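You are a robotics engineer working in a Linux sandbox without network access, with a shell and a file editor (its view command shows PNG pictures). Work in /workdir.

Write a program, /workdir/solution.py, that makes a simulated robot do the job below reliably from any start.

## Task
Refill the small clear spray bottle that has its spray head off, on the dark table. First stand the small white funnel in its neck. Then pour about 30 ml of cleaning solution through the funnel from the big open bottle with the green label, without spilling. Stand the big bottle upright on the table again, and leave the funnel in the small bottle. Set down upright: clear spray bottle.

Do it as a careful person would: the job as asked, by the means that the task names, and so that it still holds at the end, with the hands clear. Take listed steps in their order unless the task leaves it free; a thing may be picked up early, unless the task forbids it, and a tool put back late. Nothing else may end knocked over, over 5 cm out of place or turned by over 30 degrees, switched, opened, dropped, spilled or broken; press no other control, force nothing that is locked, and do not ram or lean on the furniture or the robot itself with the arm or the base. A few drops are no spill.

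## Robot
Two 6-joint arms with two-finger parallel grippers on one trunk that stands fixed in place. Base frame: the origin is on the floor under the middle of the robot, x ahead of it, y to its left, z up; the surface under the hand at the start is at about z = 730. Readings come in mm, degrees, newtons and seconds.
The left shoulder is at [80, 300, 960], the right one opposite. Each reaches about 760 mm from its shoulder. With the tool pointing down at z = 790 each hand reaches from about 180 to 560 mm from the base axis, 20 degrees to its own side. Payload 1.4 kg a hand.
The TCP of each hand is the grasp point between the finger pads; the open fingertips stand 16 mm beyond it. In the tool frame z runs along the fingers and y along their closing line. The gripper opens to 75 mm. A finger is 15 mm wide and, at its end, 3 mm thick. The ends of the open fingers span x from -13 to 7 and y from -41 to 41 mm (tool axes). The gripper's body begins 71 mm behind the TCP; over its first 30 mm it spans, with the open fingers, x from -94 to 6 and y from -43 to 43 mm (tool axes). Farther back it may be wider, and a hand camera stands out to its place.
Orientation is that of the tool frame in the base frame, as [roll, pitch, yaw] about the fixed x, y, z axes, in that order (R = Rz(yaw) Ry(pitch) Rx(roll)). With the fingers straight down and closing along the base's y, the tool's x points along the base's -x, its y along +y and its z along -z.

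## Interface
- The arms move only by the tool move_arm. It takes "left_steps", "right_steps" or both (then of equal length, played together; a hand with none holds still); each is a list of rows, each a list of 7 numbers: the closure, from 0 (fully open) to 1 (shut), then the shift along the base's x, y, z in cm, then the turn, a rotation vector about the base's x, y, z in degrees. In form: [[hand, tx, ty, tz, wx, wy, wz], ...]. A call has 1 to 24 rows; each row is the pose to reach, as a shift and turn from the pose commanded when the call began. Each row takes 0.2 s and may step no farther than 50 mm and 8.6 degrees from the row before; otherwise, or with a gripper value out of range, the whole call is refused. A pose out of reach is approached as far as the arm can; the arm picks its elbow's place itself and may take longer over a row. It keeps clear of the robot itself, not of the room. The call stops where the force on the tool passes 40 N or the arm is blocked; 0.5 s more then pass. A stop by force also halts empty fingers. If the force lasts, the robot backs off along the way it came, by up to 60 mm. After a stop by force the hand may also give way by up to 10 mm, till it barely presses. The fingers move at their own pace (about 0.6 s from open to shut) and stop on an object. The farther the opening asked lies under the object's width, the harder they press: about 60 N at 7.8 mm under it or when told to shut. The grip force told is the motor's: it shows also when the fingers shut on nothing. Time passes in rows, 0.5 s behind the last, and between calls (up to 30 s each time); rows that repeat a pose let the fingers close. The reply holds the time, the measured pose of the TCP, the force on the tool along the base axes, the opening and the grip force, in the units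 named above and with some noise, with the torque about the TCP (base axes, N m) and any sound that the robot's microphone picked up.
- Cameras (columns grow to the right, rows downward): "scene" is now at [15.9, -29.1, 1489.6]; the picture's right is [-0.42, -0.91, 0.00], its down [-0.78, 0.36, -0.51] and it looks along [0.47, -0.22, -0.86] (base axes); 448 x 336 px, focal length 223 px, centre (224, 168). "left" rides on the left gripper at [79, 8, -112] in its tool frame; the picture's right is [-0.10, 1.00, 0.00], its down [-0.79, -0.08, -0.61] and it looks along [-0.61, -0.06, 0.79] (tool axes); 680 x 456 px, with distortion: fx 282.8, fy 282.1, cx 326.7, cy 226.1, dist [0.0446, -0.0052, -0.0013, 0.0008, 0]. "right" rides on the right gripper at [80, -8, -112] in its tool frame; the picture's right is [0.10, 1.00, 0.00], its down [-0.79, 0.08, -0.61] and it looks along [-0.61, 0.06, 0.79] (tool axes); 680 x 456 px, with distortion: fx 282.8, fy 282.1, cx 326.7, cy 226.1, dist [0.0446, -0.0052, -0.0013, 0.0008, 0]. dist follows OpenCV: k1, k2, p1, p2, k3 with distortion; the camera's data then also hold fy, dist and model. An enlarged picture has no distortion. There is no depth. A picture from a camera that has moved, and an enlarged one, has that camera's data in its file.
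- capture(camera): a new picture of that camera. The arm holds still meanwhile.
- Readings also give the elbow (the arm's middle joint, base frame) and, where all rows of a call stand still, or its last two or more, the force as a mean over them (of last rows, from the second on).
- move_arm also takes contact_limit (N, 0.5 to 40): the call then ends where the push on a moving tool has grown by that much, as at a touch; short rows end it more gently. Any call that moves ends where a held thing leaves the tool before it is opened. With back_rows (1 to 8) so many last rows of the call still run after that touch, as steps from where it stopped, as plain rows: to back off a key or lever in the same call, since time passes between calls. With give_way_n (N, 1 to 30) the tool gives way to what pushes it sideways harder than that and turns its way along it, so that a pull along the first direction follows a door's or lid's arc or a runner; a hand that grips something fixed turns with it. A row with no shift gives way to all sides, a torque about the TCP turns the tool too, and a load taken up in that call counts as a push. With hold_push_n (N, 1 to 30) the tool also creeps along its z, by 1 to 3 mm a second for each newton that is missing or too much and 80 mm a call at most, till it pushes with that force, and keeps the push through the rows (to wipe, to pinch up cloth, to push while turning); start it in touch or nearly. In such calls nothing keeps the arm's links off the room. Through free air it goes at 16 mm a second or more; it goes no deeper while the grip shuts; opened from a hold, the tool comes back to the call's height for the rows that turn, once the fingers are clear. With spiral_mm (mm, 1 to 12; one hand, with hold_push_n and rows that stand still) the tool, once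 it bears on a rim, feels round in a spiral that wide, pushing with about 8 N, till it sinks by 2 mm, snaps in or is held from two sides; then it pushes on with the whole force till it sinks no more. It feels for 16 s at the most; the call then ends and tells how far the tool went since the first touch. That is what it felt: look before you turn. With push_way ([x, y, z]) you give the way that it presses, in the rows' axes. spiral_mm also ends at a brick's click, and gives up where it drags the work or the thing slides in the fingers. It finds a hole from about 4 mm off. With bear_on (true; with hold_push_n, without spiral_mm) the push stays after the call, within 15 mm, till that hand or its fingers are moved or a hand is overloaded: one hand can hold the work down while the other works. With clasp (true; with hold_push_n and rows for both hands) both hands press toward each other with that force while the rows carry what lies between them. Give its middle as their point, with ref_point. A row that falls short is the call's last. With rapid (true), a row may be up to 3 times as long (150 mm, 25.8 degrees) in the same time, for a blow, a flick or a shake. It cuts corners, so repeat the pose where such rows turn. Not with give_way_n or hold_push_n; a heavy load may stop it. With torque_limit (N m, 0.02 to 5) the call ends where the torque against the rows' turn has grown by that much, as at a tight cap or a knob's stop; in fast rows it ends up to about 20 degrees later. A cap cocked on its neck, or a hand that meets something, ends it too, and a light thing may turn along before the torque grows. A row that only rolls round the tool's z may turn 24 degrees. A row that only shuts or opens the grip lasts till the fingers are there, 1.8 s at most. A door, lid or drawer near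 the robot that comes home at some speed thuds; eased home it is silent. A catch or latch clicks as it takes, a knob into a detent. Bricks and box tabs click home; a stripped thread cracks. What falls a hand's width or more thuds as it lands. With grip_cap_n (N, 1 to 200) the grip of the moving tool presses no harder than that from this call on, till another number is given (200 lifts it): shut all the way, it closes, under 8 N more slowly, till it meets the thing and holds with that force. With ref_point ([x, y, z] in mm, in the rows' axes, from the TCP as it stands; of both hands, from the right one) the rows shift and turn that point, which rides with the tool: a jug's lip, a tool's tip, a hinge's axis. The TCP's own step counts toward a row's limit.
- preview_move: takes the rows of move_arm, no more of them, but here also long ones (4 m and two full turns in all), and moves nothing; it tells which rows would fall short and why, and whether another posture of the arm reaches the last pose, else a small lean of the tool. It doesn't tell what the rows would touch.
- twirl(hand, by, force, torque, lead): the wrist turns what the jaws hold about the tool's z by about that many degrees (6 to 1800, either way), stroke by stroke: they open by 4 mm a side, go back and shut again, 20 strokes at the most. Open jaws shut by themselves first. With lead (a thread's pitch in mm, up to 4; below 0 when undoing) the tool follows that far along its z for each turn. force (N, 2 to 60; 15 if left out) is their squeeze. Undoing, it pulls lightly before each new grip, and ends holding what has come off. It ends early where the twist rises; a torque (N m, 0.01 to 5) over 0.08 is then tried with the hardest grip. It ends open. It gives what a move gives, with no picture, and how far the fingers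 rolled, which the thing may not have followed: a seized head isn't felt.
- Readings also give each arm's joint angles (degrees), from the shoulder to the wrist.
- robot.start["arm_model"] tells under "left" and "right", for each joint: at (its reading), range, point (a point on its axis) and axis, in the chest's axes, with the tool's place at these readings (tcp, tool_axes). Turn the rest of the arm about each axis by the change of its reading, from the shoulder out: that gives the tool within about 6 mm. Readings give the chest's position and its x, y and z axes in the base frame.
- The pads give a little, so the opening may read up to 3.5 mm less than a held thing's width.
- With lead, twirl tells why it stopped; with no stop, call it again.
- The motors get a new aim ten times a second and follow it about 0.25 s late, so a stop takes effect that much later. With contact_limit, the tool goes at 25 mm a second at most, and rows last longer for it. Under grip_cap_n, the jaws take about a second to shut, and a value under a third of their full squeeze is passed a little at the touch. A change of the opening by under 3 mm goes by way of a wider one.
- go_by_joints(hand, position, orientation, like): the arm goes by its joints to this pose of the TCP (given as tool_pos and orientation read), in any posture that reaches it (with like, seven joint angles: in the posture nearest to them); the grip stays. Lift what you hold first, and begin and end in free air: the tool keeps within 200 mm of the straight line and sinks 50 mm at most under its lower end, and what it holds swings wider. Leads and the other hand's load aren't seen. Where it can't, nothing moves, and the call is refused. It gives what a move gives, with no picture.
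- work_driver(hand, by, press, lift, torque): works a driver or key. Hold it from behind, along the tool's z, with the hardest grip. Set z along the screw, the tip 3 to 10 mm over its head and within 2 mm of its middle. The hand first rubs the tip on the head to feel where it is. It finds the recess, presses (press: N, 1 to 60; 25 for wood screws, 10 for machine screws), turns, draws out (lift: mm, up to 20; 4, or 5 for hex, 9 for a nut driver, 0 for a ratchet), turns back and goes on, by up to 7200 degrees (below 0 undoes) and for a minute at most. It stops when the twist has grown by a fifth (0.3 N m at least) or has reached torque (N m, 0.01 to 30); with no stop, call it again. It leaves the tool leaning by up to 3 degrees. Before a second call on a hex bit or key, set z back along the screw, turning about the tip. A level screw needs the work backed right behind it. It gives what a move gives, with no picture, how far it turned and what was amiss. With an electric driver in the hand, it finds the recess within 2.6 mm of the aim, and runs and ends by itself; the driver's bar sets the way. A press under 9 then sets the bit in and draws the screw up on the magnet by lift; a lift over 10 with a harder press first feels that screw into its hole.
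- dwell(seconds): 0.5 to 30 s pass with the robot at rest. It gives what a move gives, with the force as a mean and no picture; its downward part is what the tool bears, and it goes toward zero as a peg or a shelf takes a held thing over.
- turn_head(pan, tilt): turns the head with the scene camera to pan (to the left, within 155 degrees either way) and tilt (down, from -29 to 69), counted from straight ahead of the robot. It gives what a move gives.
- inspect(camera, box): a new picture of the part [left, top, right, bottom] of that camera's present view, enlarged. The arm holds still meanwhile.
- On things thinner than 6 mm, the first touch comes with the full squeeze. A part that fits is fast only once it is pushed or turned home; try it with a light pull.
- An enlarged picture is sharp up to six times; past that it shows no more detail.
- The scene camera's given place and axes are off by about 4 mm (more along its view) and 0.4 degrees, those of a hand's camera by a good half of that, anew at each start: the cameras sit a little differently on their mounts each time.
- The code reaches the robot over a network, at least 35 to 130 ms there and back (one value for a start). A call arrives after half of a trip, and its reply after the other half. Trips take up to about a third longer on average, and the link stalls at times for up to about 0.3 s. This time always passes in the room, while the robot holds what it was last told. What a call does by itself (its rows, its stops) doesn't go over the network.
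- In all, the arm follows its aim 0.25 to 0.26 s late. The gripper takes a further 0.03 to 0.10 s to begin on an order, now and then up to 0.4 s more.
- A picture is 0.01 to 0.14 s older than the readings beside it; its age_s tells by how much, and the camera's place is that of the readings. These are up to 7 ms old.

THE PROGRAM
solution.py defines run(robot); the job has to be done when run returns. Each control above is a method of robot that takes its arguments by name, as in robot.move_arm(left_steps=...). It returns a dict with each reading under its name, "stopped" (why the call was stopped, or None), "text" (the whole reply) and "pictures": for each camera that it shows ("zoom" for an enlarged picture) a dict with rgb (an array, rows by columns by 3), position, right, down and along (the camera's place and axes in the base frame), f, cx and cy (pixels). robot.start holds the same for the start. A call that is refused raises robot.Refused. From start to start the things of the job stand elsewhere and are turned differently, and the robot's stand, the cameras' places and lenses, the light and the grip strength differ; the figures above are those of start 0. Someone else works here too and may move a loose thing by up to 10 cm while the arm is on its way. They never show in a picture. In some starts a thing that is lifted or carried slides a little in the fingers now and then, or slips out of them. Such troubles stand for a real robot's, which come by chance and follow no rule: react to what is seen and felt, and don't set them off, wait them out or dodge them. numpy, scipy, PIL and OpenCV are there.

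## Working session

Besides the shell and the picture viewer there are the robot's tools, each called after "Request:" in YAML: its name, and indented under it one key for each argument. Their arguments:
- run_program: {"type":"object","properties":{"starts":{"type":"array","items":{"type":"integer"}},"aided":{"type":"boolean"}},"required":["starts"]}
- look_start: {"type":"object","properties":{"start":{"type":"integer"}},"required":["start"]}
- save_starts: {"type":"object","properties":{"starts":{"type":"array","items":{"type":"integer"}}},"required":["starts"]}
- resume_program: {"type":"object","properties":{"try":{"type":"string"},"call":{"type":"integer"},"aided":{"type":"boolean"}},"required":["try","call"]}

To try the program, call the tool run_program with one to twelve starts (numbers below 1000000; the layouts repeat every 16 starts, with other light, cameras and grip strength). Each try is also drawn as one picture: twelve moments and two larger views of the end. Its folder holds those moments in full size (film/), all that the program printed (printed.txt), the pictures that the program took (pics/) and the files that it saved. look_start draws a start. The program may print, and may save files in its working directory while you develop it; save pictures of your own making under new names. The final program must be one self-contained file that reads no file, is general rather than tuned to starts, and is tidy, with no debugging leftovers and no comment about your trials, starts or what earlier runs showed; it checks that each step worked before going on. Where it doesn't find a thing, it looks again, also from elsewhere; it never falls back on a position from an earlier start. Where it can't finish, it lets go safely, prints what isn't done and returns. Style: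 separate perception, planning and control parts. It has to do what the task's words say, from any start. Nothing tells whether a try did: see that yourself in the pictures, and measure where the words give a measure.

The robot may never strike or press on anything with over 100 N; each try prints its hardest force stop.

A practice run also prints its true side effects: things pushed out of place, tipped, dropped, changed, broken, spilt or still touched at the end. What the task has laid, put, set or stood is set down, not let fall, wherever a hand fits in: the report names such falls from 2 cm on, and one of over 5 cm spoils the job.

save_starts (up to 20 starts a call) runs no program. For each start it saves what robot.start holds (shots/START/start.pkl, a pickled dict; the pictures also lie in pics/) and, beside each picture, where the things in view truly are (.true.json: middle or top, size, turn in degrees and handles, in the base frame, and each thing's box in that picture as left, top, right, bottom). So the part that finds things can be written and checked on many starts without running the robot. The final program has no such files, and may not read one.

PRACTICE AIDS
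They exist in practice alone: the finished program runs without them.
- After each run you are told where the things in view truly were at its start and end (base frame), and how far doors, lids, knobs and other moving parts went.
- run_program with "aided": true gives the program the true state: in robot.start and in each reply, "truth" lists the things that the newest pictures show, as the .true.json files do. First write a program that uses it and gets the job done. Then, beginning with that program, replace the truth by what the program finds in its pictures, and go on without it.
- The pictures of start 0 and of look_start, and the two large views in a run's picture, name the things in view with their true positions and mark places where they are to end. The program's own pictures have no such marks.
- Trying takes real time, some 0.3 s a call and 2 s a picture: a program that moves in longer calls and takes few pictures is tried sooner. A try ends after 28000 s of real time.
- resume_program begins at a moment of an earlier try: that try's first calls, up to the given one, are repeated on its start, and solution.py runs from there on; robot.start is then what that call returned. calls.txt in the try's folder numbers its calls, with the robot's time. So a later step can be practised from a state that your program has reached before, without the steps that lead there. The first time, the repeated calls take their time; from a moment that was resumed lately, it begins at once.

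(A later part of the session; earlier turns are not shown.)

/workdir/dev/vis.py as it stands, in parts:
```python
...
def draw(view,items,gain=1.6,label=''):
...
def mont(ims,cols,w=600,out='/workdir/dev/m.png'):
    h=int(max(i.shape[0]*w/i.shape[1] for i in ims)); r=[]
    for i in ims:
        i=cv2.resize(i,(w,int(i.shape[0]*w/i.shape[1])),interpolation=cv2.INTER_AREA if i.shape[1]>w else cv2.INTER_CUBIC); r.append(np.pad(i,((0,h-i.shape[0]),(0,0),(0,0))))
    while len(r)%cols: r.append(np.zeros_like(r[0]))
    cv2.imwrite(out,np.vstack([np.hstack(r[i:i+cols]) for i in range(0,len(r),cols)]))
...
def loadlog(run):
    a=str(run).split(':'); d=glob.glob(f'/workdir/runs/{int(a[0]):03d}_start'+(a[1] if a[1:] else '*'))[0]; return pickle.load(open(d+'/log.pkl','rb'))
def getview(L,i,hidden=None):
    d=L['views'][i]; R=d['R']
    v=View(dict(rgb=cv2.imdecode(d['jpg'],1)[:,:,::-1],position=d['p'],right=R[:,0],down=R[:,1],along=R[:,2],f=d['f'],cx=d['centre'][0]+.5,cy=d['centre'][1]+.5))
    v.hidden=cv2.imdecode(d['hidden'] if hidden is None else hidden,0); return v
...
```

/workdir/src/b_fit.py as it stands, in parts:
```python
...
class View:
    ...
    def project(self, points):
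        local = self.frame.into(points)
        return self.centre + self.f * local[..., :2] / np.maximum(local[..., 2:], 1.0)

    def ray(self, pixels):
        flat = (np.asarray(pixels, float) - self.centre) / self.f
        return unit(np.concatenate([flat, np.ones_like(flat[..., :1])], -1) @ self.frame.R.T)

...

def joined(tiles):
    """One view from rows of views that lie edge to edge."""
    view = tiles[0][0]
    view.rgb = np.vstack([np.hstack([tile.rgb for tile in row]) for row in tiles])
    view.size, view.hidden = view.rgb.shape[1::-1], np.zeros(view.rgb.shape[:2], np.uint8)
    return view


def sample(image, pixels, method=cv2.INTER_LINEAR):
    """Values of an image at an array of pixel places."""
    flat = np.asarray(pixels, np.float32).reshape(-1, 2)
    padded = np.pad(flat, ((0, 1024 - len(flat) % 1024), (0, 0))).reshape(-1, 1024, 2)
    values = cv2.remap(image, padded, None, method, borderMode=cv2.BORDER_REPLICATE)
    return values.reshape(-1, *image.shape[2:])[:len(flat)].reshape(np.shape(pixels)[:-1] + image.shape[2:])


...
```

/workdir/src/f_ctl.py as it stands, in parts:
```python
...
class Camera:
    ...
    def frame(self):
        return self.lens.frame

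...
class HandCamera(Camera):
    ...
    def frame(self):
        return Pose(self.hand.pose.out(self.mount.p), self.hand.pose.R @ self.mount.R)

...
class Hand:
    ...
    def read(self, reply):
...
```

View /workdir/dev/m.png

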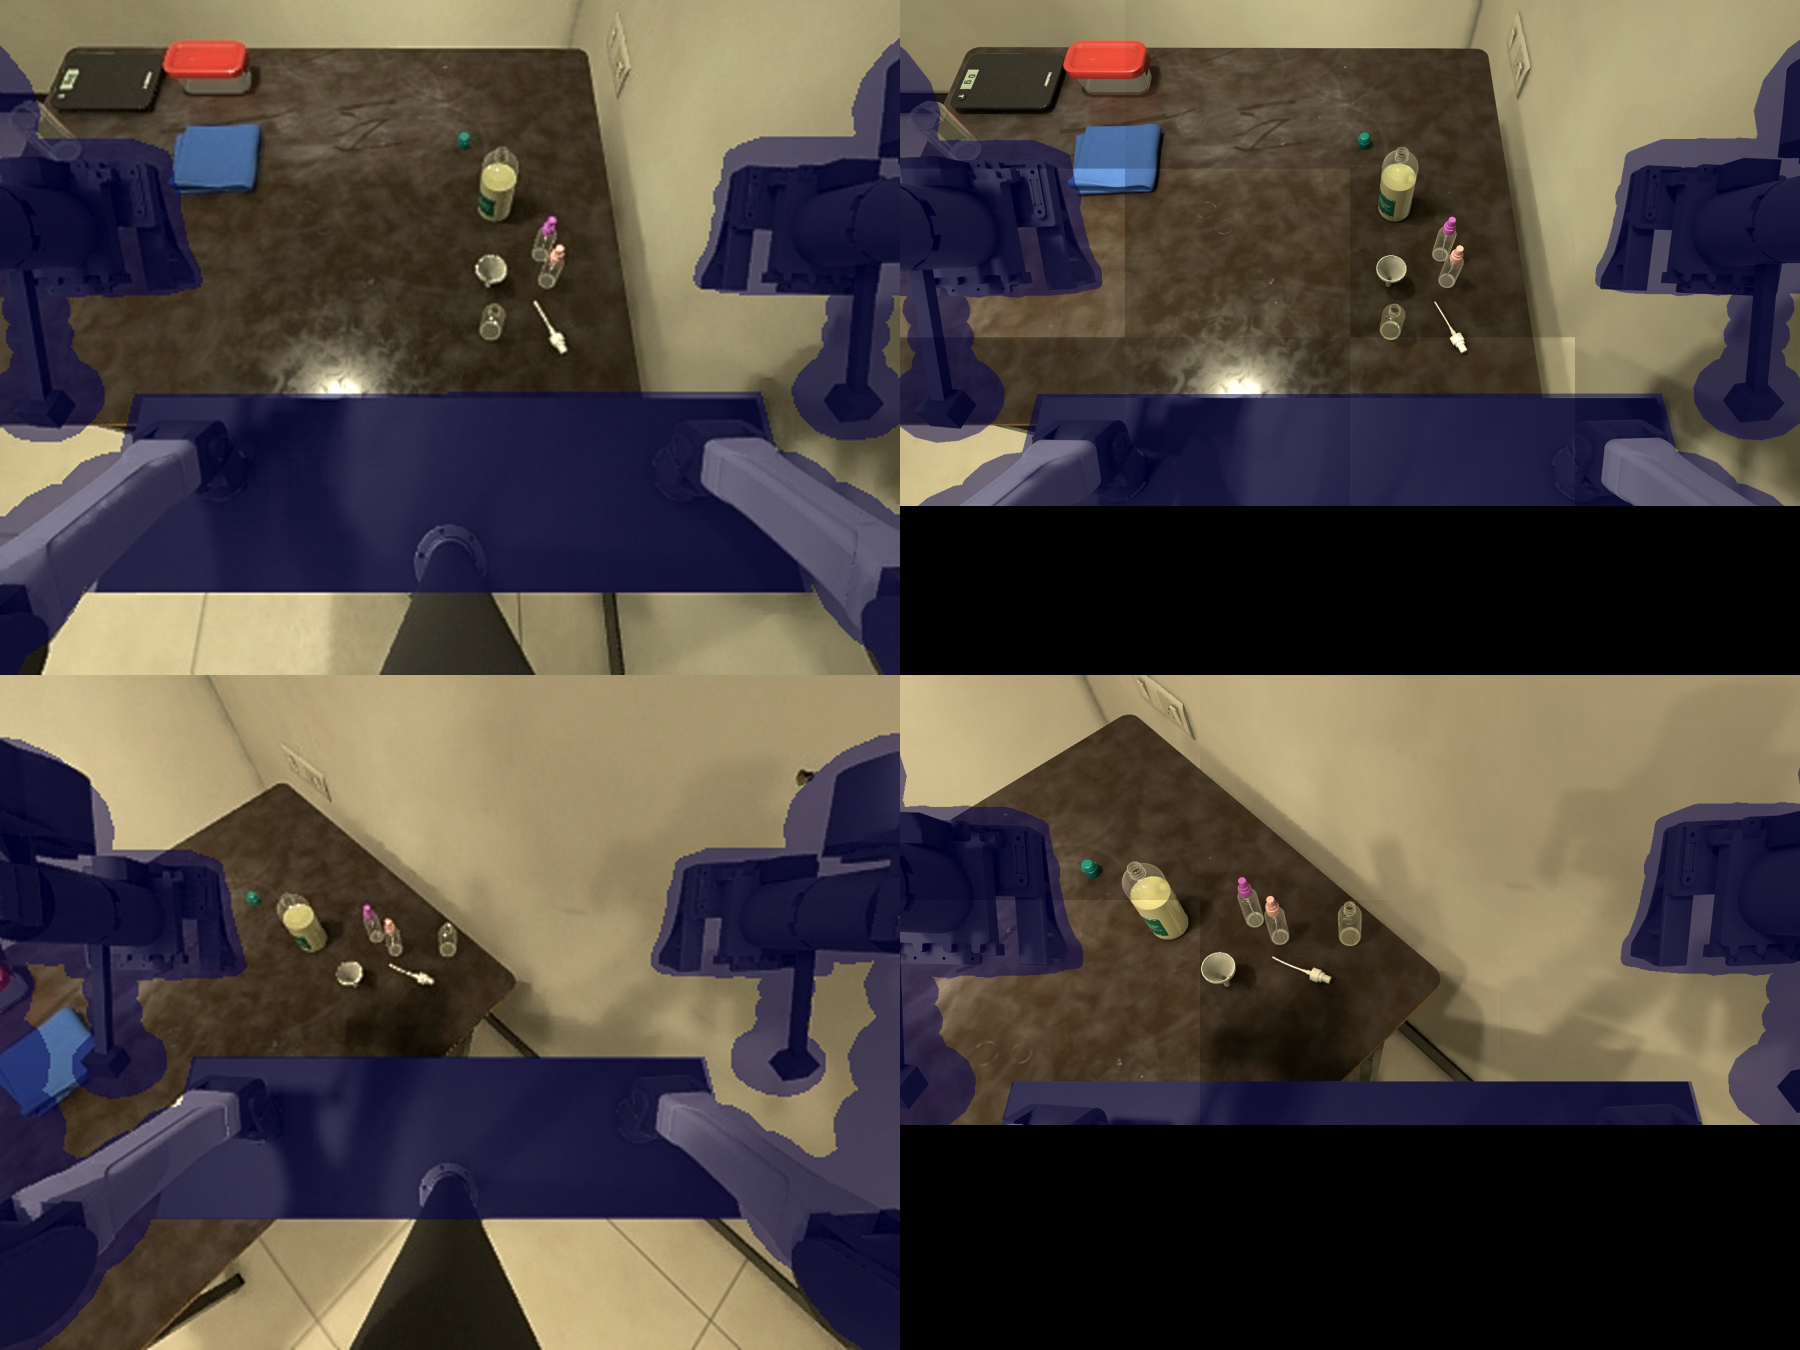

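Request:
run_program:
  starts: [18,20,21,22,23,24,25,26,27,28,30,31]
  aided: true

```text
start 18: the program ran to its end; ended at 10 s after 23 calls; force stops 0; side effects: none; picture: runs/015_start18/film.png
truly, at the start (base frame, mm): small white funnel middle [274.0, 26.0, 760.0], turned -159.0 degrees; white-topped spray bottle middle [422.0, -76.0, 777.0], turned -60.0 degrees; solution bottle middle [780.0, -278.0, 808.0], turned -113.0 degrees; dark table top [600.0, 242.0, 730.0], turned 180.0 degrees; blue-topped spray bottle middle [470.0, 600.0, 776.0], turned 0.0 degrees; folded duster middle [699.0, 435.0, 741.0]; pink spray button middle [533.0, -151.0, 837.0], slid to -0.0 (shut 0.0, open 5.0); white spray button middle [427.0, -219.0, 740.0], slid to -0.0 (shut 0.0, open 5.0); pink spray head middle [533.0, -151.0, 805.0], turned -140.0 degrees; white spray head middle [457.0, -208.0, 740.0], turned 111.0 degrees; green spray head middle [580.0, 620.0, 807.0], turned -120.0 degrees; green-topped spray bottle middle [580.0, 620.0, 777.0], turned -120.0 degrees; dip tube of the green head middle [580.0, 616.0, 756.0], turned to -0.1 degrees (shut -32.0, open 32.0); pink-topped spray bottle middle [533.0, -151.0, 776.0], turned -140.0 degrees; dip tube of the white head middle [504.0, -188.0, 736.0], turned to 0.4 degrees (shut -32.0, open 32.0); purple spray button middle [589.0, -142.0, 837.0], slid to -0.0 (shut 0.0, open 5.0)
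truly, at the end (base frame, mm): small white funnel middle [274.0, 26.0, 760.0], turned -159.0 degrees; white-topped spray bottle middle [422.0, -76.0, 777.0], turned -60.0 degrees; solution bottle middle [780.0, -278.0, 808.0], turned -113.0 degrees; dark table top [600.0, 242.0, 730.0], turned 180.0 degrees; white spray button middle [427.0, -219.0, 740.0], slid to -0.0 (shut 0.0, open 5.0); white spray head middle [457.0, -208.0, 740.0], turned 111.0 degrees; pink spray button middle [533.0, -151.0, 837.0], slid to -0.0 (shut 0.0, open 5.0); pink spray head middle [533.0, -151.0, 805.0], turned -140.0 degrees
truly, parts that move: pink spray button slides from 0 (shut) to 5 (open) mm: -0 at the start, -0 to -0 on the way, -0 at the end; white spray button slides from 0 (shut) to 5 (open) mm: -0 at the start, -0 to -0 on the way, -0 at the end; dip tube of the green head turns from -32 (shut) to 32 (open) degrees: -0.1 at the start, -0.1 to -0.1 on the way, -0.1 at the end; dip tube of the white head turns from -32 (shut) to 32 (open) degrees: 0.4 at the start, 0.4 to 0.4 on the way, 0.4 at the end; purple spray button slides from 0 (shut) to 5 (open) mm: -0 at the start, -0 to -0 on the way, -0 at the end; dip tube of the pink head turns from -32 (shut) to 32 (open) degrees: -0.1 at the start, -0.1 to -0.1 on the way, -0.1 at the end
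    8.0 #17 f0 (1792, 1008) 906.4
real 23 cpu 1

start 20: the program ran to its end; ended at 10 s after 22 calls; force stops 0; side effects: none; picture: runs/015_start20/film.png
truly, at the start (base frame, mm): small white funnel middle [348.0, -4.0, 760.0], turned 159.0 degrees; white-topped spray bottle middle [494.0, -319.0, 777.0], turned -149.0 degrees; solution bottle middle [787.0, -275.0, 808.0], turned -52.0 degrees; dark table top [600.0, 192.0, 730.0], turned -180.0 degrees; white spray button middle [420.0, -278.0, 740.0], slid to -0.0 (shut 0.0, open 5.0); pink spray button middle [533.0, -227.0, 837.0], slid to -0.0 (shut 0.0, open 5.0); white spray head middle [450.0, -268.0, 740.0], turned -70.0 degrees; pink spray head middle [533.0, -227.0, 805.0], turned -140.0 degrees; blue spray button middle [470.0, 550.0, 837.0], slid to -0.0 (shut 0.0, open 5.0); blue spray head middle [470.0, 550.0, 805.0], turned 0.0 degrees; dip tube of the white head middle [499.0, -254.0, 739.0], turned to 0.1 degrees (shut -32.0, open 32.0); pink-topped spray bottle middle [533.0, -227.0, 776.0], turned -140.0 degrees; purple spray button middle [589.0, -218.0, 837.0], slid to -0.0 (shut 0.0, open 5.0); purple spray head middle [589.0, -218.0, 805.0], turned -30.0 degrees; dip tube of the pink head middle [536.0, -225.0, 756.0], turned to -0.1 degrees (shut -32.0, open 32.0); blue-topped spray bottle middle [470.0, 550.0, 776.0], turned 0.0 degrees
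truly, at the end (base frame, mm): small white funnel middle [348.0, -4.0, 760.0], turned 159.0 degrees; white-topped spray bottle middle [494.0, -319.0, 777.0], turned -149.0 degrees; solution bottle middle [787.0, -275.0, 808.0], turned -52.0 degrees; dark table top [600.0, 192.0, 730.0], turned -180.0 degrees; white spray button middle [420.0, -278.0, 740.0], slid to -0.0 (shut 0.0, open 5.0); pink spray button middle [533.0, -227.0, 837.0], slid to -0.0 (shut 0.0, open 5.0); white spray head middle [450.0, -268.0, 740.0], turned -70.0 degrees; pink spray head middle [533.0, -227.0, 805.0], turned -140.0 degrees; blue spray button middle [470.0, 550.0, 837.0], slid to -0.0 (shut 0.0, open 5.0); blue spray head middle [470.0, 550.0, 805.0], turned 0.0 degrees; dip tube of the white head middle [499.0, -254.0, 739.0], turned to 0.1 degrees (shut -32.0, open 32.0)
truly, parts that move: white spray button slides from 0 (shut) to 5 (open) mm: -0 at the start, -0 to -0 on the way, -0 at the end; pink spray button slides from 0 (shut) to 5 (open) mm: -0 at the start, -0 to -0 on the way, -0 at the end; blue spray button slides from 0 (shut) to 5 (open) mm: -0 at the start, -0 to -0 on the way, -0 at the end; dip tube of the white head turns from -32 (shut) to 32 (open) degrees: 0.1 at the start, 0.1 to 0.1 on the way, 0.1 at the end; purple spray button slides from 0 (shut) to 5 (open) mm: -0 at the start, -0 to -0 on the way, -0 at the end; dip tube of the pink head turns from -32 (shut) to 32 (open) degrees: -0.1 at the start, -0.1 to -0.1 on the way, -0.1 at the end; dip tube of the purple head turns from -32 (shut) to 32 (open) degrees: -0.1 at the start, -0.1 to -0.1 on the way, -0.1 at the end
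    6.4 #16 f0 (1792, 1008) 927.2
real 22 cpu 1

start 21: the program ran to its end; ended at 8 s after 16 calls; force stops 0; side effects: none; picture: runs/015_start21/film.png
truly, at the start (base frame, mm): small white funnel middle [404.0, -175.0, 760.0], turned 34.0 degrees; white-topped spray bottle middle [468.0, -337.0, 777.0], turned -92.0 degrees; solution bottle middle [686.0, -351.0, 808.0], turned 37.0 degrees; dark table top [600.0, 192.0, 730.0], turned -180.0 degrees; pink spray button middle [452.0, -281.0, 837.0], slid to -0.0 (shut 0.0, open 5.0); pink spray head middle [452.0, -281.0, 805.0], turned -140.0 degrees; purple spray button middle [509.0, -273.0, 837.0], slid to -0.0 (shut 0.0, open 5.0); white spray button middle [319.0, -286.0, 740.0], slid to -0.0 (shut 0.0, open 5.0); white spray head middle [347.0, -272.0, 740.0], turned 116.0 degrees; purple spray head middle [509.0, -273.0, 805.0], turned -30.0 degrees; pink-topped spray bottle middle [452.0, -281.0, 776.0], turned -140.0 degrees; dip tube of the white head middle [393.0, -251.0, 736.0], turned to 0.1 degrees (shut -32.0, open 32.0); dip tube of the pink head middle [455.0, -279.0, 756.0], turned to -0.1 degrees (shut -32.0, open 32.0); purple-topped spray bottle middle [509.0, -273.0, 776.0], turned -30.0 degrees; dip tube of the purple head middle [505.0, -274.0, 756.0], turned to -0.1 degrees (shut -32.0, open 32.0); blue spray button middle [470.0, 550.0, 837.0], slid to -0.0 (shut 0.0, open 5.0)
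truly, at the end (base frame, mm): small white funnel middle [404.0, -175.0, 760.0], turned 34.0 degrees; white-topped spray bottle middle [468.0, -337.0, 777.0], turned -92.0 degrees; solution bottle middle [686.0, -351.0, 808.0], turned 37.0 degrees; dark table top [600.0, 192.0, 730.0], turned -180.0 degrees; pink spray button middle [452.0, -281.0, 837.0], slid to -0.0 (shut 0.0, open 5.0); pink spray head middle [452.0, -281.0, 805.0], turned -140.0 degrees; white spray button middle [319.0, -286.0, 740.0], slid to -0.0 (shut 0.0, open 5.0); white spray head middle [347.0, -272.0, 740.0], turned 116.0 degrees; purple spray button middle [509.0, -273.0, 837.0], slid to -0.0 (shut 0.0, open 5.0); purple spray head middle [509.0, -273.0, 805.0], turned -30.0 degrees; dip tube of the white head middle [393.0, -251.0, 736.0], turned to 0.1 degrees (shut -32.0, open 32.0); pink-topped spray bottle middle [452.0, -281.0, 776.0], turned -140.0 degrees; dip tube of the pink head middle [455.0, -279.0, 756.0], turned to -0.1 degrees (shut -32.0, open 32.0); purple-topped spray bottle middle [509.0, -273.0, 776.0], turned -30.0 degrees; blue spray button middle [470.0, 550.0, 837.0], slid to -0.0 (shut 0.0, open 5.0); dip tube of the purple head middle [505.0, -274.0, 756.0], turned to -0.1 degrees (shut -32.0, open 32.0)
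truly, parts that move: pink spray button slides from 0 (shut) to 5 (open) mm: -0 at the start, -0 to -0 on the way, -0 at the end; purple spray button slides from 0 (shut) to 5 (open) mm: -0 at the start, -0 to -0 on the way, -0 at the end; white spray button slides from 0 (shut) to 5 (open) mm: -0 at the start, -0 to -0 on the way, -0 at the end; dip tube of the white head turns from -32 (shut) to 32 (open) degrees: 0.1 at the start, 0.1 to 0.1 on the way, 0.1 at the end; dip tube of the pink head turns from -32 (shut) to 32 (open) degrees: -0.1 at the start, -0.1 to -0.1 on the way, -0.1 at the end; dip tube of the purple head turns from -32 (shut) to 32 (open) degrees: -0.1 at the start, -0.1 to -0.1 on the way, -0.1 at the end; blue spray button slides from 0 (shut) to 5 (open) mm: -0 at the start, -0 to -0 on the way, -0 at the end
    6.2 #10 f0 (1344, 672) 698.4
real 17 cpu 1

start 22: the program ran to its end; ended at 7 s after 15 calls; force stops 0; side effects: none; picture: runs/015_start22/film.png
truly, at the start (base frame, mm): small white funnel middle [288.0, -67.0, 760.0], turned -94.0 degrees; white-topped spray bottle middle [242.0, -213.0, 777.0], turned -39.0 degrees; solution bottle middle [680.0, -210.0, 808.0], turned -148.0 degrees; dark table top [600.0, 292.0, 730.0], turned 180.0 degrees; pink spray button middle [423.0, -181.0, 837.0], slid to -0.0 (shut 0.0, open 5.0); pink spray head middle [423.0, -181.0, 805.0], turned -140.0 degrees; purple spray button middle [480.0, -173.0, 837.0], slid to -0.0 (shut 0.0, open 5.0); purple spray head middle [480.0, -173.0, 805.0], turned -30.0 degrees; pink-topped spray bottle middle [423.0, -181.0, 776.0], turned -140.0 degrees; dip tube of the pink head middle [426.0, -179.0, 756.0], turned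 to -0.1 degrees (shut -32.0, open 32.0); purple-topped spray bottle middle [480.0, -173.0, 776.0], turned -30.0 degrees; dip tube of the purple head middle [476.0, -175.0, 756.0], turned to -0.1 degrees (shut -32.0, open 32.0); blue spray button middle [470.0, 650.0, 837.0], slid to -0.0 (shut 0.0, open 5.0); blue spray head middle [470.0, 650.0, 805.0], turned 0.0 degrees
truly, at the end (base frame, mm): small white funnel middle [288.0, -67.0, 760.0], turned -94.0 degrees; solution bottle middle [680.0, -210.0, 808.0], turned -148.0 degrees; dark table top [600.0, 292.0, 730.0], turned 180.0 degrees; pink spray button middle [423.0, -181.0, 837.0], slid to -0.0 (shut 0.0, open 5.0); pink spray head middle [423.0, -181.0, 805.0], turned -140.0 degrees; purple spray button middle [480.0, -173.0, 837.0], slid to -0.0 (shut 0.0, open 5.0); purple spray head middle [480.0, -173.0, 805.0], turned -30.0 degrees; pink-topped spray bottle middle [423.0, -181.0, 776.0], turned -140.0 degrees; dip tube of the pink head middle [426.0, -179.0, 756.0], turned to -0.1 degrees (shut -32.0, open 32.0); purple-topped spray bottle middle [480.0, -173.0, 776.0], turned -30.0 degrees; dip tube of the purple head middle [476.0, -175.0, 756.0], turned to -0.1 degrees (shut -32.0, open 32.0)
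truly, parts that move: pink spray button slides from 0 (shut) to 5 (open) mm: -0 at the start, -0 to -0 on the way, -0 at the end; purple spray button slides from 0 (shut) to 5 (open) mm: -0 at the start, -0 to -0 on the way, -0 at the end; dip tube of the pink head turns from -32 (shut) to 32 (open) degrees: -0.1 at the start, -0.1 to -0.1 on the way, -0.1 at the end; dip tube of the purple head turns from -32 (shut) to 32 (open) degrees: -0.1 at the start, -0.1 to -0.1 on the way, -0.1 at the end; blue spray button slides from 0 (shut) to 5 (open) mm: -0 at the start, -0 to -0 on the way, -0 at the end
    6.1 #10 f0 (1344, 672) 688.3
real 15 cpu 1

start 23: the program ran to its end; ended at 8 s after 16 calls; force stops 0; side effects: none; picture: runs/015_start23/film.png
truly, at the start (base frame, mm): small white funnel middle [263.0, 68.0, 760.0], turned 57.0 degrees; white-topped spray bottle middle [399.0, -62.0, 777.0], turned 127.0 degrees; solution bottle middle [675.0, -236.0, 808.0], turned -28.0 degrees; dark table top [650.0, 242.0, 730.0], turned 180.0 degrees; pink spray button middle [464.0, -231.0, 837.0], slid to -0.0 (shut 0.0, open 5.0); pink spray head middle [464.0, -231.0, 805.0], turned -140.0 degrees; purple spray button middle [521.0, -223.0, 837.0], slid to -0.0 (shut 0.0, open 5.0); pink-topped spray bottle middle [464.0, -231.0, 776.0], turned -140.0 degrees; purple spray head middle [521.0, -223.0, 805.0], turned -30.0 degrees; white spray button middle [365.0, -319.0, 740.0], slid to -0.0 (shut 0.0, open 5.0); dip tube of the pink head middle [467.0, -229.0, 756.0], turned to -0.1 degrees (shut -32.0, open 32.0); white spray head middle [396.0, -312.0, 740.0], turned -77.0 degrees; dip tube of the white head middle [445.0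, -300.0, 744.0], turned to -0.3 degrees (shut -32.0, open 32.0); purple-topped spray bottle middle [521.0, -223.0, 776.0], turned -30.0 degrees; dip tube of the purple head middle [517.0, -225.0, 756.0], turned to -0.1 degrees (shut -32.0, open 32.0); blue spray button middle [520.0, 600.0, 837.0], slid to -0.0 (shut 0.0, open 5.0)
truly, at the end (base frame, mm): small white funnel middle [263.0, 68.0, 760.0], turned 57.0 degrees; white-topped spray bottle middle [399.0, -62.0, 777.0], turned 127.0 degrees; solution bottle middle [675.0, -236.0, 808.0], turned -28.0 degrees; dark table top [650.0, 242.0, 730.0], turned 180.0 degrees; pink spray button middle [464.0, -231.0, 837.0], slid to -0.0 (shut 0.0, open 5.0); pink spray head middle [464.0, -231.0, 805.0], turned -140.0 degrees; white spray button middle [365.0, -319.0, 740.0], slid to -0.0 (shut 0.0, open 5.0); white spray head middle [396.0, -312.0, 740.0], turned -77.0 degrees; purple spray button middle [521.0, -223.0, 837.0], slid to -0.0 (shut 0.0, open 5.0); pink-topped spray bottle middle [464.0, -231.0, 776.0], turned -140.0 degrees; purple spray head middle [521.0, -223.0, 805.0], turned -30.0 degrees; dip tube of the white head middle [445.0, -300.0, 744.0], turned to -0.3 degrees (shut -32.0, open 32.0); dip tube of the pink head middle [467.0, -229.0, 756.0], turned to -0.1 degrees (shut -32.0, open 32.0); purple-topped spray bottle middle [521.0, -223.0, 776.0], turned -30.0 degrees; dip tube of the purple head middle [517.0, -225.0, 756.0], turned to -0.1 degrees (shut -32.0, open 32.0)
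truly, parts that move: pink spray button slides from 0 (shut) to 5 (open) mm: -0 at the start, -0 to -0 on the way, -0 at the end; purple spray button slides from 0 (shut) to 5 (open) mm: -0 at the start, -0 to -0 on the way, -0 at the end; white spray button slides from 0 (shut) to 5 (open) mm: -0 at the start, -0 to -0 on the way, -0 at the end; dip tube of the pink head turns from -32 (shut) to 32 (open) degrees: -0.1 at the start, -0.1 to -0.1 on the way, -0.1 at the end; dip tube of the white head turns from -32 (shut) to 32 (open) degrees: -0.3 at the start, -0.3 to -0.3 on the way, -0.3 at the end; dip tube of the purple head turns from -32 (shut) to 32 (open) degrees: -0.1 at the start, -0.1 to -0.1 on the way, -0.1 at the end; blue spray button slides from 0 (shut) to 5 (open) mm: -0 at the start, -0 to -0 on the way, -0 at the end
    6.7 #10 f0 (1344, 672) 679.2
real 18 cpu 1

start 24: the program ran to its end; ended at 8 s after 16 calls; force stops 0; side effects: none; picture: runs/015_start24/film.png
truly, at the start (base frame, mm): small white funnel middle [262.0, 12.0, 760.0], turned 65.0 degrees; white-topped spray bottle middle [416.0, -78.0, 777.0], turned 13.0 degrees; solution bottle middle [683.0, -223.0, 808.0], turned 38.0 degrees; dark table top [600.0, 292.0, 730.0], turned 180.0 degrees; white spray button middle [427.0, -220.0, 741.0], slid to -0.0 (shut 0.0, open 5.0); pink spray button middle [533.0, -146.0, 837.0], slid to -0.0 (shut 0.0, open 5.0); white spray head middle [458.0, -214.0, 740.0], turned 102.0 degrees; pink spray head middle [533.0, -146.0, 805.0], turned -140.0 degrees; pink-topped spray bottle middle [533.0, -146.0, 776.0], turned -140.0 degrees; dip tube of the white head middle [507.0, -200.0, 736.0], turned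 to 0.2 degrees (shut -32.0, open 32.0); purple spray button middle [589.0, -137.0, 837.0], slid to -0.0 (shut 0.0, open 5.0); dip tube of the pink head middle [536.0, -144.0, 756.0], turned to -0.1 degrees (shut -32.0, open 32.0); purple spray head middle [589.0, -137.0, 805.0], turned -30.0 degrees; blue spray button middle [470.0, 650.0, 837.0], slid to -0.0 (shut 0.0, open 5.0); purple-topped spray bottle middle [589.0, -137.0, 776.0], turned -30.0 degrees; dip tube of the purple head middle [585.0, -139.0, 756.0], turned to -0.1 degrees (shut -32.0, open 32.0)
truly, at the end (base frame, mm): small white funnel middle [262.0, 12.0, 760.0], turned 65.0 degrees; white-topped spray bottle middle [416.0, -78.0, 777.0], turned 13.0 degrees; solution bottle middle [683.0, -223.0, 808.0], turned 38.0 degrees; dark table top [600.0, 292.0, 730.0], turned 180.0 degrees; white spray button middle [427.0, -220.0, 741.0], slid to -0.0 (shut 0.0, open 5.0); white spray head middle [458.0, -214.0, 740.0], turned 102.0 degrees; pink spray button middle [533.0, -146.0, 837.0], slid to -0.0 (shut 0.0, open 5.0); pink spray head middle [533.0, -146.0, 805.0], turned -140.0 degrees
truly, parts that move: white spray button slides from 0 (shut) to 5 (open) mm: -0 at the start, -0 to -0 on the way, -0 at the end; pink spray button slides from 0 (shut) to 5 (open) mm: -0 at the start, -0 to -0 on the way, -0 at the end; dip tube of the white head turns from -32 (shut) to 32 (open) degrees: 0.2 at the start, 0.2 to 0.2 on the way, 0.2 at the end; purple spray button slides from 0 (shut) to 5 (open) mm: -0 at the start, -0 to -0 on the way, -0 at the end; dip tube of the pink head turns from -32 (shut) to 32 (open) degrees: -0.1 at the start, -0.1 to -0.1 on the way, -0.1 at the end; blue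 spray button slides from 0 (shut) to 5 (open) mm: -0 at the start, -0 to -0 on the way, -0 at the end; dip tube of the purple head turns from -32 (shut) to 32 (open) degrees: -0.1 at the start, -0.1 to -0.1 on the way, -0.1 at the end
    6.1 #10 f0 (1344, 672) 750.8
real 19 cpu 1

start 25: the program ran to its end; ended at 8 s after 16 calls; force stops 0; side effects: none; picture: runs/015_start25/film.png
truly, at the start (base frame, mm): small white funnel middle [203.0, -4.0, 760.0], turned 0.0 degrees; white-topped spray bottle middle [481.0, -194.0, 777.0], turned 99.0 degrees; solution bottle middle [693.0, -333.0, 808.0], turned 118.0 degrees; dark table top [600.0, 192.0, 730.0], turned 180.0 degrees; pink spray button middle [449.0, -281.0, 837.0], slid to -0.0 (shut 0.0, open 5.0); pink spray head middle [449.0, -281.0, 805.0], turned -140.0 degrees; white spray button middle [316.0, -287.0, 740.0], slid to -0.0 (shut 0.0, open 5.0); white spray head middle [344.0, -273.0, 740.0], turned 116.0 degrees; purple spray button middle [506.0, -273.0, 837.0], slid to -0.0 (shut 0.0, open 5.0); dip tube of the white head middle [390.0, -251.0, 736.0], turned to 0.1 degrees (shut -32.0, open 32.0); purple spray head middle [506.0, -273.0, 805.0], turned -30.0 degrees; pink-topped spray bottle middle [449.0, -281.0, 776.0], turned -140.0 degrees; dip tube of the pink head middle [452.0, -279.0, 756.0], turned to -0.1 degrees (shut -32.0, open 32.0); blue spray button middle [470.0, 550.0, 837.0], slid to -0.0 (shut 0.0, open 5.0); purple-topped spray bottle middle [506.0, -273.0, 776.0], turned -30.0 degrees; blue spray head middle [470.0, 550.0, 805.0], turned 0.0 degrees
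truly, at the end (base frame, mm): small white funnel middle [203.0, -4.0, 760.0], turned 0.0 degrees; white-topped spray bottle middle [481.0, -194.0, 777.0], turned 99.0 degrees; solution bottle middle [693.0, -333.0, 808.0], turned 118.0 degrees; dark table top [600.0, 192.0, 730.0], turned 180.0 degrees; pink spray button middle [449.0, -281.0, 837.0], slid to -0.0 (shut 0.0, open 5.0); pink spray head middle [449.0, -281.0, 805.0], turned -140.0 degrees; white spray button middle [316.0, -287.0, 740.0], slid to -0.0 (shut 0.0, open 5.0); white spray head middle [344.0, -273.0, 740.0], turned 116.0 degrees; purple spray button middle [506.0, -273.0, 837.0], slid to -0.0 (shut 0.0, open 5.0); dip tube of the white head middle [390.0, -251.0, 736.0], turned to 0.1 degrees (shut -32.0, open 32.0); purple spray head middle [506.0, -273.0, 805.0], turned -30.0 degrees; pink-topped spray bottle middle [449.0, -281.0, 776.0], turned -140.0 degrees; dip tube of the pink head middle [452.0, -279.0, 756.0], turned to -0.1 degrees (shut -32.0, open 32.0); purple-topped spray bottle middle [506.0, -273.0, 776.0], turned -30.0 degrees; dip tube of the purple head middle [502.0, -275.0, 756.0], turned to -0.1 degrees (shut -32.0, open 32.0); blue spray button middle [470.0, 550.0, 837.0], slid to -0.0 (shut 0.0, open 5.0)
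truly, parts that move: pink spray button slides from 0 (shut) to 5 (open) mm: -0 at the start, -0 to -0 on the way, -0 at the end; white spray button slides from 0 (shut) to 5 (open) mm: -0 at the start, -0 to -0 on the way, -0 at the end; purple spray button slides from 0 (shut) to 5 (open) mm: -0 at the start, -0 to -0 on the way, -0 at the end; dip tube of the white head turns from -32 (shut) to 32 (open) degrees: 0.1 at the start, 0.1 to 0.1 on the way, 0.1 at the end; dip tube of the pink head turns from -32 (shut) to 32 (open) degrees: -0.1 at the start, -0.1 to -0.1 on the way, -0.1 at the end; blue spray button slides from 0 (shut) to 5 (open) mm: -0 at the start, -0 to -0 on the way, -0 at the end; dip tube of the purple head turns from -32 (shut) to 32 (open) degrees: -0.1 at the start, -0.1 to -0.1 on the way, -0.1 at the end
    6.2 #10 f0 (1344, 672) 724.5
real 19 cpu 1

start 26: the program ran to its end; ended at 8 s after 15 calls; force stops 0; side effects: none; picture: runs/015_start26/film.png
truly, at the start (base frame, mm): small white funnel middle [529.0, -3.0, 760.0], turned -111.0 degrees; white-topped spray bottle middle [537.0, -253.0, 777.0], turned -132.0 degrees; solution bottle middle [701.0, -279.0, 808.0], turned -96.0 degrees; dark table top [600.0, 292.0, 730.0], turned 180.0 degrees; white spray button middle [504.0, -234.0, 740.0], slid to -0.0 (shut 0.0, open 5.0); white spray head middle [533.0, -222.0, 740.0], turned -68.0 degrees; pink spray button middle [617.0, -181.0, 837.0], slid to -0.0 (shut 0.0, open 5.0); pink spray head middle [617.0, -181.0, 805.0], turned -140.0 degrees; dip tube of the white head middle [581.0, -206.0, 737.0], turned to 0.3 degrees (shut -32.0, open 32.0); pink-topped spray bottle middle [617.0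, -181.0, 776.0], turned -140.0 degrees; blue spray button middle [470.0, 650.0, 837.0], slid to -0.0 (shut 0.0, open 5.0); dip tube of the pink head middle [620.0, -180.0, 756.0], turned to -0.1 degrees (shut -32.0, open 32.0); purple spray button middle [674.0, -173.0, 837.0], slid to -0.0 (shut 0.0, open 5.0); blue spray head middle [470.0, 650.0, 805.0], turned 0.0 degrees; purple spray head middle [674.0, -173.0, 805.0], turned -30.0 degrees
truly, at the end (base frame, mm): small white funnel middle [529.0, -3.0, 760.0], turned -111.0 degrees; white-topped spray bottle middle [537.0, -253.0, 777.0], turned -132.0 degrees; solution bottle middle [701.0, -279.0, 808.0], turned -96.0 degrees; dark table top [600.0, 292.0, 730.0], turned 180.0 degrees
truly, parts that move: white spray button slides from 0 (shut) to 5 (open) mm: -0 at the start, -0 to -0 on the way, -0 at the end; pink spray button slides from 0 (shut) to 5 (open) mm: -0 at the start, -0 to -0 on the way, -0 at the end; dip tube of the white head turns from -32 (shut) to 32 (open) degrees: 0.3 at the start, 0.3 to 0.3 on the way, 0.3 at the end; blue spray button slides from 0 (shut) to 5 (open) mm: -0 at the start, -0 to -0 on the way, -0 at the end; dip tube of the pink head turns from -32 (shut) to 32 (open) degrees: -0.1 at the start, -0.1 to -0.1 on the way, -0.1 at the end; purple spray button slides from 0 (shut) to 5 (open) mm: -0 at the start, -0 to -0 on the way, -0 at the end
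    6.2 #10 f0 (1344, 672) 692.8
real 15 cpu 1

start 27: the program ran to its end; ended at 11 s after 25 calls; force stops 0; side effects: none; picture: runs/015_start27/film.png
truly, at the start (base frame, mm): small white funnel middle [588.0, 36.0, 760.0], turned -113.0 degrees; white-topped spray bottle middle [564.0, -82.0, 777.0], turned 0.0 degrees; solution bottle middle [753.0, -231.0, 808.0], turned 94.0 degrees; dark table top [600.0, 242.0, 730.0], turned -180.0 degrees; white spray button middle [522.0, -310.0, 740.0], slid to -0.0 (shut 0.0, open 5.0); white spray head middle [553.0, -302.0, 740.0], turned 104.0 degrees; pink spray button middle [625.0, -231.0, 837.0], slid to -0.0 (shut 0.0, open 5.0); pink spray head middle [625.0, -231.0, 805.0], turned -140.0 degrees; dip tube of the white head middle [601.0, -286.0, 741.0], turned to -0.1 degrees (shut -32.0, open 32.0); pink-topped spray bottle middle [625.0, -231.0, 776.0], turned -140.0 degrees; dip tube of the pink head middle [628.0, -229.0, 756.0], turned to -0.1 degrees (shut -32.0, open 32.0); purple spray button middle [682.0, -223.0, 837.0], slid to -0.0 (shut 0.0, open 5.0); purple spray head middle [682.0, -223.0, 805.0], turned -30.0 degrees; blue spray head middle [470.0, 600.0, 805.0], turned 0.0 degrees; purple-topped spray bottle middle [682.0, -223.0, 776.0], turned -30.0 degrees; dip tube of the purple head middle [678.0, -224.0, 756.0], turned to -0.1 degrees (shut -32.0, open 32.0)
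truly, at the end (base frame, mm): small white funnel middle [588.0, 36.0, 760.0], turned -113.0 degrees; white-topped spray bottle middle [564.0, -82.0, 777.0], turned 0.0 degrees; solution bottle middle [753.0, -231.0, 808.0], turned 94.0 degrees; dark table top [600.0, 242.0, 730.0], turned -180.0 degrees
truly, parts that move: white spray button slides from 0 (shut) to 5 (open) mm: -0 at the start, -0 to -0 on the way, -0 at the end; pink spray button slides from 0 (shut) to 5 (open) mm: -0 at the start, -0 to -0 on the way, -0 at the end; dip tube of the white head turns from -32 (shut) to 32 (open) degrees: -0.1 at the start, -0.1 to -0.1 on the way, -0.1 at the end; dip tube of the pink head turns from -32 (shut) to 32 (open) degrees: -0.1 at the start, -0.1 to -0.1 on the way, -0.1 at the end; purple spray button slides from 0 (shut) to 5 (open) mm: -0 at the start, -0 to -0 on the way, -0 at the end; dip tube of the purple head turns from -32 (shut) to 32 (open) degrees: -0.1 at the start, -0.1 to -0.1 on the way, -0.1 at the end; flip lid of the solution bottle turns from 0 (shut) to 150 (open) degrees: -0 at the start, -0 to -0 on the way, -0 at the end
    9.5 #18 f0 (1792, 1008) 925.6
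real 25 cpu 1

start 28: the program ran to its end; ended at 9 s after 17 calls; force stops 0; side effects: none; picture: runs/015_start28/film.png
truly, at the start (base frame, mm): small white funnel middle [358.0, 188.0, 760.0], turned 158.0 degrees; white-topped spray bottle middle [483.0, 66.0, 777.0], turned -79.0 degrees; solution bottle middle [528.0, 299.0, 808.0], turned -23.0 degrees; dark table top [253.0, 595.0, 730.0], turned -135.0 degrees; purple spray button middle [508.0, 192.0, 837.0], slid to -0.0 (shut 0.0, open 5.0); pink spray head middle [473.0, 146.0, 805.0], turned -95.0 degrees; purple spray head middle [508.0, 192.0, 805.0], turned 15.0 degrees; white spray button middle [383.0, 48.0, 740.0], slid to -0.0 (shut 0.0, open 5.0); white spray head middle [393.0, 78.0, 740.0], turned 161.0 degrees; pink-topped spray bottle middle [473.0, 146.0, 776.0], turned -95.0 degrees; dip tube of the white head middle [410.0, 126.0, 736.0], turned to 0.1 degrees (shut -32.0, open 32.0); purple-topped spray bottle middle [508.0, 192.0, 776.0], turned 15.0 degrees; dip tube of the pink head middle [474.0, 150.0, 756.0], turned to -0.1 degrees (shut -32.0, open 32.0); dip tube of the purple head middle [506.0, 189.0, 756.0], turned to -0.1 degrees (shut -32.0, open 32.0)
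truly, at the end (base frame, mm): small white funnel middle [358.0, 188.0, 760.0], turned 158.0 degrees; white-topped spray bottle middle [483.0, 66.0, 777.0], turned -79.0 degrees; solution bottle middle [528.0, 299.0, 808.0], turned -23.0 degrees; dark table top [253.0, 595.0, 730.0], turned -135.0 degrees; pink spray button middle [473.0, 146.0, 837.0], slid to -0.0 (shut 0.0, open 5.0); purple spray button middle [508.0, 192.0, 837.0], slid to -0.0 (shut 0.0, open 5.0); pink spray head middle [473.0, 146.0, 805.0], turned -95.0 degrees; purple spray head middle [508.0, 192.0, 805.0], turned 15.0 degrees; pink-topped spray bottle middle [473.0, 146.0, 776.0], turned -95.0 degrees; dip tube of the white head middle [410.0, 126.0, 736.0], turned to 0.1 degrees (shut -32.0, open 32.0); purple-topped spray bottle middle [508.0, 192.0, 776.0], turned 15.0 degrees; dip tube of the pink head middle [474.0, 150.0, 756.0], turned to -0.1 degrees (shut -32.0, open 32.0)
truly, parts that move: purple spray button slides from 0 (shut) to 5 (open) mm: -0 at the start, -0 to -0 on the way, -0 at the end; white spray button slides from 0 (shut) to 5 (open) mm: -0 at the start, -0 to -0 on the way, -0 at the end; dip tube of the white head turns from -32 (shut) to 32 (open) degrees: 0.1 at the start, 0.1 to 0.1 on the way, 0.1 at the end; dip tube of the pink head turns from -32 (shut) to 32 (open) degrees: -0.1 at the start, -0.1 to -0.1 on the way, -0.1 at the end; dip tube of the purple head turns from -32 (shut) to 32 (open) degrees: -0.1 at the start, -0.1 to -0.1 on the way, -0.1 at the end; pink spray button slides from 0 (shut) to 5 (open) mm: -0 at the start, -0 to -0 on the way, -0 at the end
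    7.5 #11 f0 (1344, 672) 672.5
real 19 cpu 1

start 30: the program ran to its end; ended at 8 s after 22 calls; force stops 0; side effects: none; picture: runs/015_start30/film.png
truly, at the start (base frame, mm): small white funnel middle [480.0, -115.0, 760.0], turned 177.0 degrees; white-topped spray bottle middle [515.0, -209.0, 777.0], turned -49.0 degrees; solution bottle middle [737.0, -209.0, 808.0], turned -90.0 degrees; dark table top [600.0, 242.0, 730.0], turned 180.0 degrees; pink spray button middle [534.0, -318.0, 837.0], slid to -0.0 (shut 0.0, open 5.0); pink spray head middle [534.0, -318.0, 805.0], turned -140.0 degrees; white spray button middle [421.0, -333.0, 741.0], slid to -0.0 (shut 0.0, open 5.0); white spray head middle [453.0, -327.0, 740.0], turned 99.0 degrees; purple spray button middle [589.0, -309.0, 837.0], slid to -0.0 (shut 0.0, open 5.0); pink-topped spray bottle middle [534.0, -318.0, 776.0], turned -140.0 degrees; dip tube of the white head middle [502.0, -314.0, 738.0], turned to -0.0 degrees (shut -32.0, open 32.0); purple spray head middle [589.0, -309.0, 805.0], turned -30.0 degrees; dip tube of the pink head middle [537.0, -316.0, 756.0], turned to -0.0 degrees (shut -32.0, open 32.0); blue spray button middle [470.0, 600.0, 837.0], slid to -0.0 (shut 0.0, open 5.0); purple-topped spray bottle middle [589.0, -309.0, 776.0], turned -30.0 degrees; dip tube of the purple head middle [585.0, -311.0, 756.0], turned to -0.1 degrees (shut -32.0, open 32.0)
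truly, at the end (base frame, mm): small white funnel middle [480.0, -115.0, 760.0], turned 177.0 degrees; white-topped spray bottle middle [515.0, -209.0, 777.0], turned -49.0 degrees; solution bottle middle [737.0, -209.0, 808.0], turned -90.0 degrees; dark table top [600.0, 242.0, 730.0], turned 180.0 degrees; pink spray button middle [534.0, -318.0, 837.0], slid to -0.0 (shut 0.0, open 5.0); white spray button middle [421.0, -333.0, 741.0], slid to -0.0 (shut 0.0, open 5.0); pink spray head middle [534.0, -318.0, 805.0], turned -140.0 degrees; white spray head middle [453.0, -327.0, 740.0], turned 99.0 degrees; purple spray button middle [589.0, -309.0, 837.0], slid to -0.0 (shut 0.0, open 5.0); pink-topped spray bottle middle [534.0, -318.0, 776.0], turned -140.0 degrees
truly, parts that move: pink spray button slides from 0 (shut) to 5 (open) mm: -0 at the start, -0 to -0 on the way, -0 at the end; white spray button slides from 0 (shut) to 5 (open) mm: -0 at the start, -0 to -0 on the way, -0 at the end; purple spray button slides from 0 (shut) to 5 (open) mm: -0 at the start, -0 to -0 on the way, -0 at the end; dip tube of the white head turns from -32 (shut) to 32 (open) degrees: -0 at the start, -0 to -0 on the way, -0 at the end; dip tube of the pink head turns from -32 (shut) to 32 (open) degrees: -0 at the start, -0 to -0 on the way, -0 at the end; blue spray button slides from 0 (shut) to 5 (open) mm: -0 at the start, -0 to -0 on the way, -0 at the end; dip tube of the purple head turns from -32 (shut) to 32 (open) degrees: -0.1 at the start, -0.1 to -0.1 on the way, -0.1 at the end
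    6.3 #16 f0 (1792, 1008) 930.2
real 23 cpu 1

start 31: the program ran to its end; ended at 11 s after 18 calls; force stops 0; side effects: none; picture: runs/015_start31/film.png
truly, at the start (base frame, mm): small white funnel middle [373.0, -209.0, 760.0], turned 146.0 degrees; white-topped spray bottle middle [409.0, -364.0, 777.0], turned 30.0 degrees; solution bottle middle [740.0, -258.0, 808.0], turned 37.0 degrees; dark table top [650.0, 192.0, 730.0], turned -180.0 degrees; white spray button middle [375.0, -341.0, 740.0], slid to -0.0 (shut 0.0, open 5.0); white spray head middle [352.0, -362.0, 740.0], turned 132.0 degrees; dip tube of the white head middle [313.0, -395.0, 737.0], turned to 0.3 degrees (shut -32.0, open 32.0); pink spray head middle [583.0, -333.0, 805.0], turned -140.0 degrees; pink-topped spray bottle middle [583.0, -333.0, 776.0], turned -140.0 degrees; dip tube of the pink head middle [586.0, -331.0, 756.0], turned to -0.1 degrees (shut -32.0, open 32.0); purple-topped spray bottle middle [639.0, -324.0, 776.0], turned -30.0 degrees; dip tube of the purple head middle [635.0, -325.0, 756.0], turned to -0.1 degrees (shut -32.0, open 32.0); blue spray button middle [520.0, 550.0, 837.0], slid to -0.0 (shut 0.0, open 5.0); blue spray head middle [520.0, 550.0, 805.0], turned 0.0 degrees; blue-topped spray bottle middle [520.0, 550.0, 776.0], turned 0.0 degrees; green spray button middle [630.0, 570.0, 839.0], slid to -0.0 (shut 0.0, open 5.0)
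truly, at the end (base frame, mm): small white funnel middle [373.0, -209.0, 760.0], turned 146.0 degrees; white-topped spray bottle middle [409.0, -364.0, 777.0], turned 30.0 degrees; solution bottle middle [740.0, -258.0, 808.0], turned 37.0 degrees; dark table top [650.0, 192.0, 730.0], turned -180.0 degrees; dip tube of the white head middle [313.0, -395.0, 737.0], turned to 0.3 degrees (shut -32.0, open 32.0); white spray head middle [352.0, -362.0, 740.0], turned 132.0 degrees; white spray button middle [375.0, -341.0, 740.0], slid to -0.0 (shut 0.0, open 5.0); pink spray button middle [583.0, -333.0, 837.0], slid to -0.0 (shut 0.0, open 5.0); pink spray head middle [583.0, -333.0, 805.0], turned -140.0 degrees
truly, parts that move: white spray button slides from 0 (shut) to 5 (open) mm: -0 at the start, -0 to -0 on the way, -0 at the end; dip tube of the white head turns from -32 (shut) to 32 (open) degrees: 0.3 at the start, 0.3 to 0.3 on the way, 0.3 at the end; dip tube of the pink head turns from -32 (shut) to 32 (open) degrees: -0.1 at the start, -0.1 to -0.1 on the way, -0.1 at the end; dip tube of the purple head turns from -32 (shut) to 32 (open) degrees: -0.1 at the start, -0.1 to -0.1 on the way, -0.1 at the end; blue spray button slides from 0 (shut) to 5 (open) mm: -0 at the start, -0 to -0 on the way, -0 at the end; green spray button slides from 0 (shut) to 5 (open) mm: -0 at the start, -0 to -0 on the way, -0 at the end; pink spray button slides from 0 (shut) to 5 (open) mm: -0 at the start, -0 to -0 on the way, -0 at the end
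    9.5 #12 f0 (1344, 672) 672.0
real 21 cpu 1
```

```bash
cd /workdir; python3 - <<'E'
s=open('src/b_fit.py').read()
old=s[s.index('def joined(tiles)'):s.index('def sample(image')]
new='''def joined(tiles, overview):
    """One view from rows of views that lie edge to edge, each brought to the overview's exposure."""
    def exposed(tile):
        low, high = np.round(overview.project(tile.frame.p + tile.ray([(0, 0), tile.size]) * 1000)).astype(int).clip(0)
        return tile.rgb * np.median(overview.rgb[low[1]:high[1], low[0]:high[0]] + 1, (0, 1)) / np.median(tile.rgb + 1, (0, 1))

    view = tiles[0][0]
    view.rgb = np.vstack([np.hstack([exposed(tile) for tile in row]) for row in tiles]).astype(np.float32)
    view.size, view.hidden = view.rgb.shape[1::-1], np.zeros(view.rgb.shape[:2], np.uint8)
    return view


'''
s=s.replace(old,new); open('src/b_fit.py','w').write(s)
E
cat > dev/ds.py <<'E'
exec(open('/workdir/dev/vis.py').read())
import copy
DS=['14:16','14:17','14:19']+['15:%d'%n for n in (18,20,21,22,23,24,25,26,27,28,30,31)]
NAMES={'F':'small white funnel','S':'white-topped spray bottle','B':'solution bottle','P':'pink-topped spray bottle','U':'purple-topped spray bottle','H':'white spray head'}
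def dataset(r):
    L=loadlog(r); o=getview(L,0); p=getview(L,1); rows=[]
    for y in range(0,p.size[1],336):
        rows.append([])
        for x in range(0,p.size[0],448):
            t=copy.copy(p); t._tones={}; t.rgb=p.rgb[y:y+336,x:x+448]; t.size=(448,336); t.centre=p.centre-[x,y]; rows[-1].append(t)
    v=joined(rows,o); v.hidden=p.hidden
    T={k:np.array(L['truth'][n]['centre']) for k,n in NAMES.items() if n in L['truth']}
    return L,o,v,T
E
cat > /tmp/a.py <<'E'
exec(open('/workdir/dev/ds.py').read())
ims=[]
for r in DS:
    L,o,v,T=dataset(r); c=v.project(np.array([480,-150 if r not in('14:19','15:28') else 150,770.])).astype(int)
    im=draw(v,[],1.3); k=v.f/900
    im=cv2.getRectSubPix(im,(int(760*k),int(700*k)),(float(c[0]),float(c[1]))); cv2.putText(im,r,(3,24),0,0.8,(0,255,255),2); ims.append(im)
mont(ims,5,390)
E
python3 /tmp/a.py
```

```text
(no output)
```

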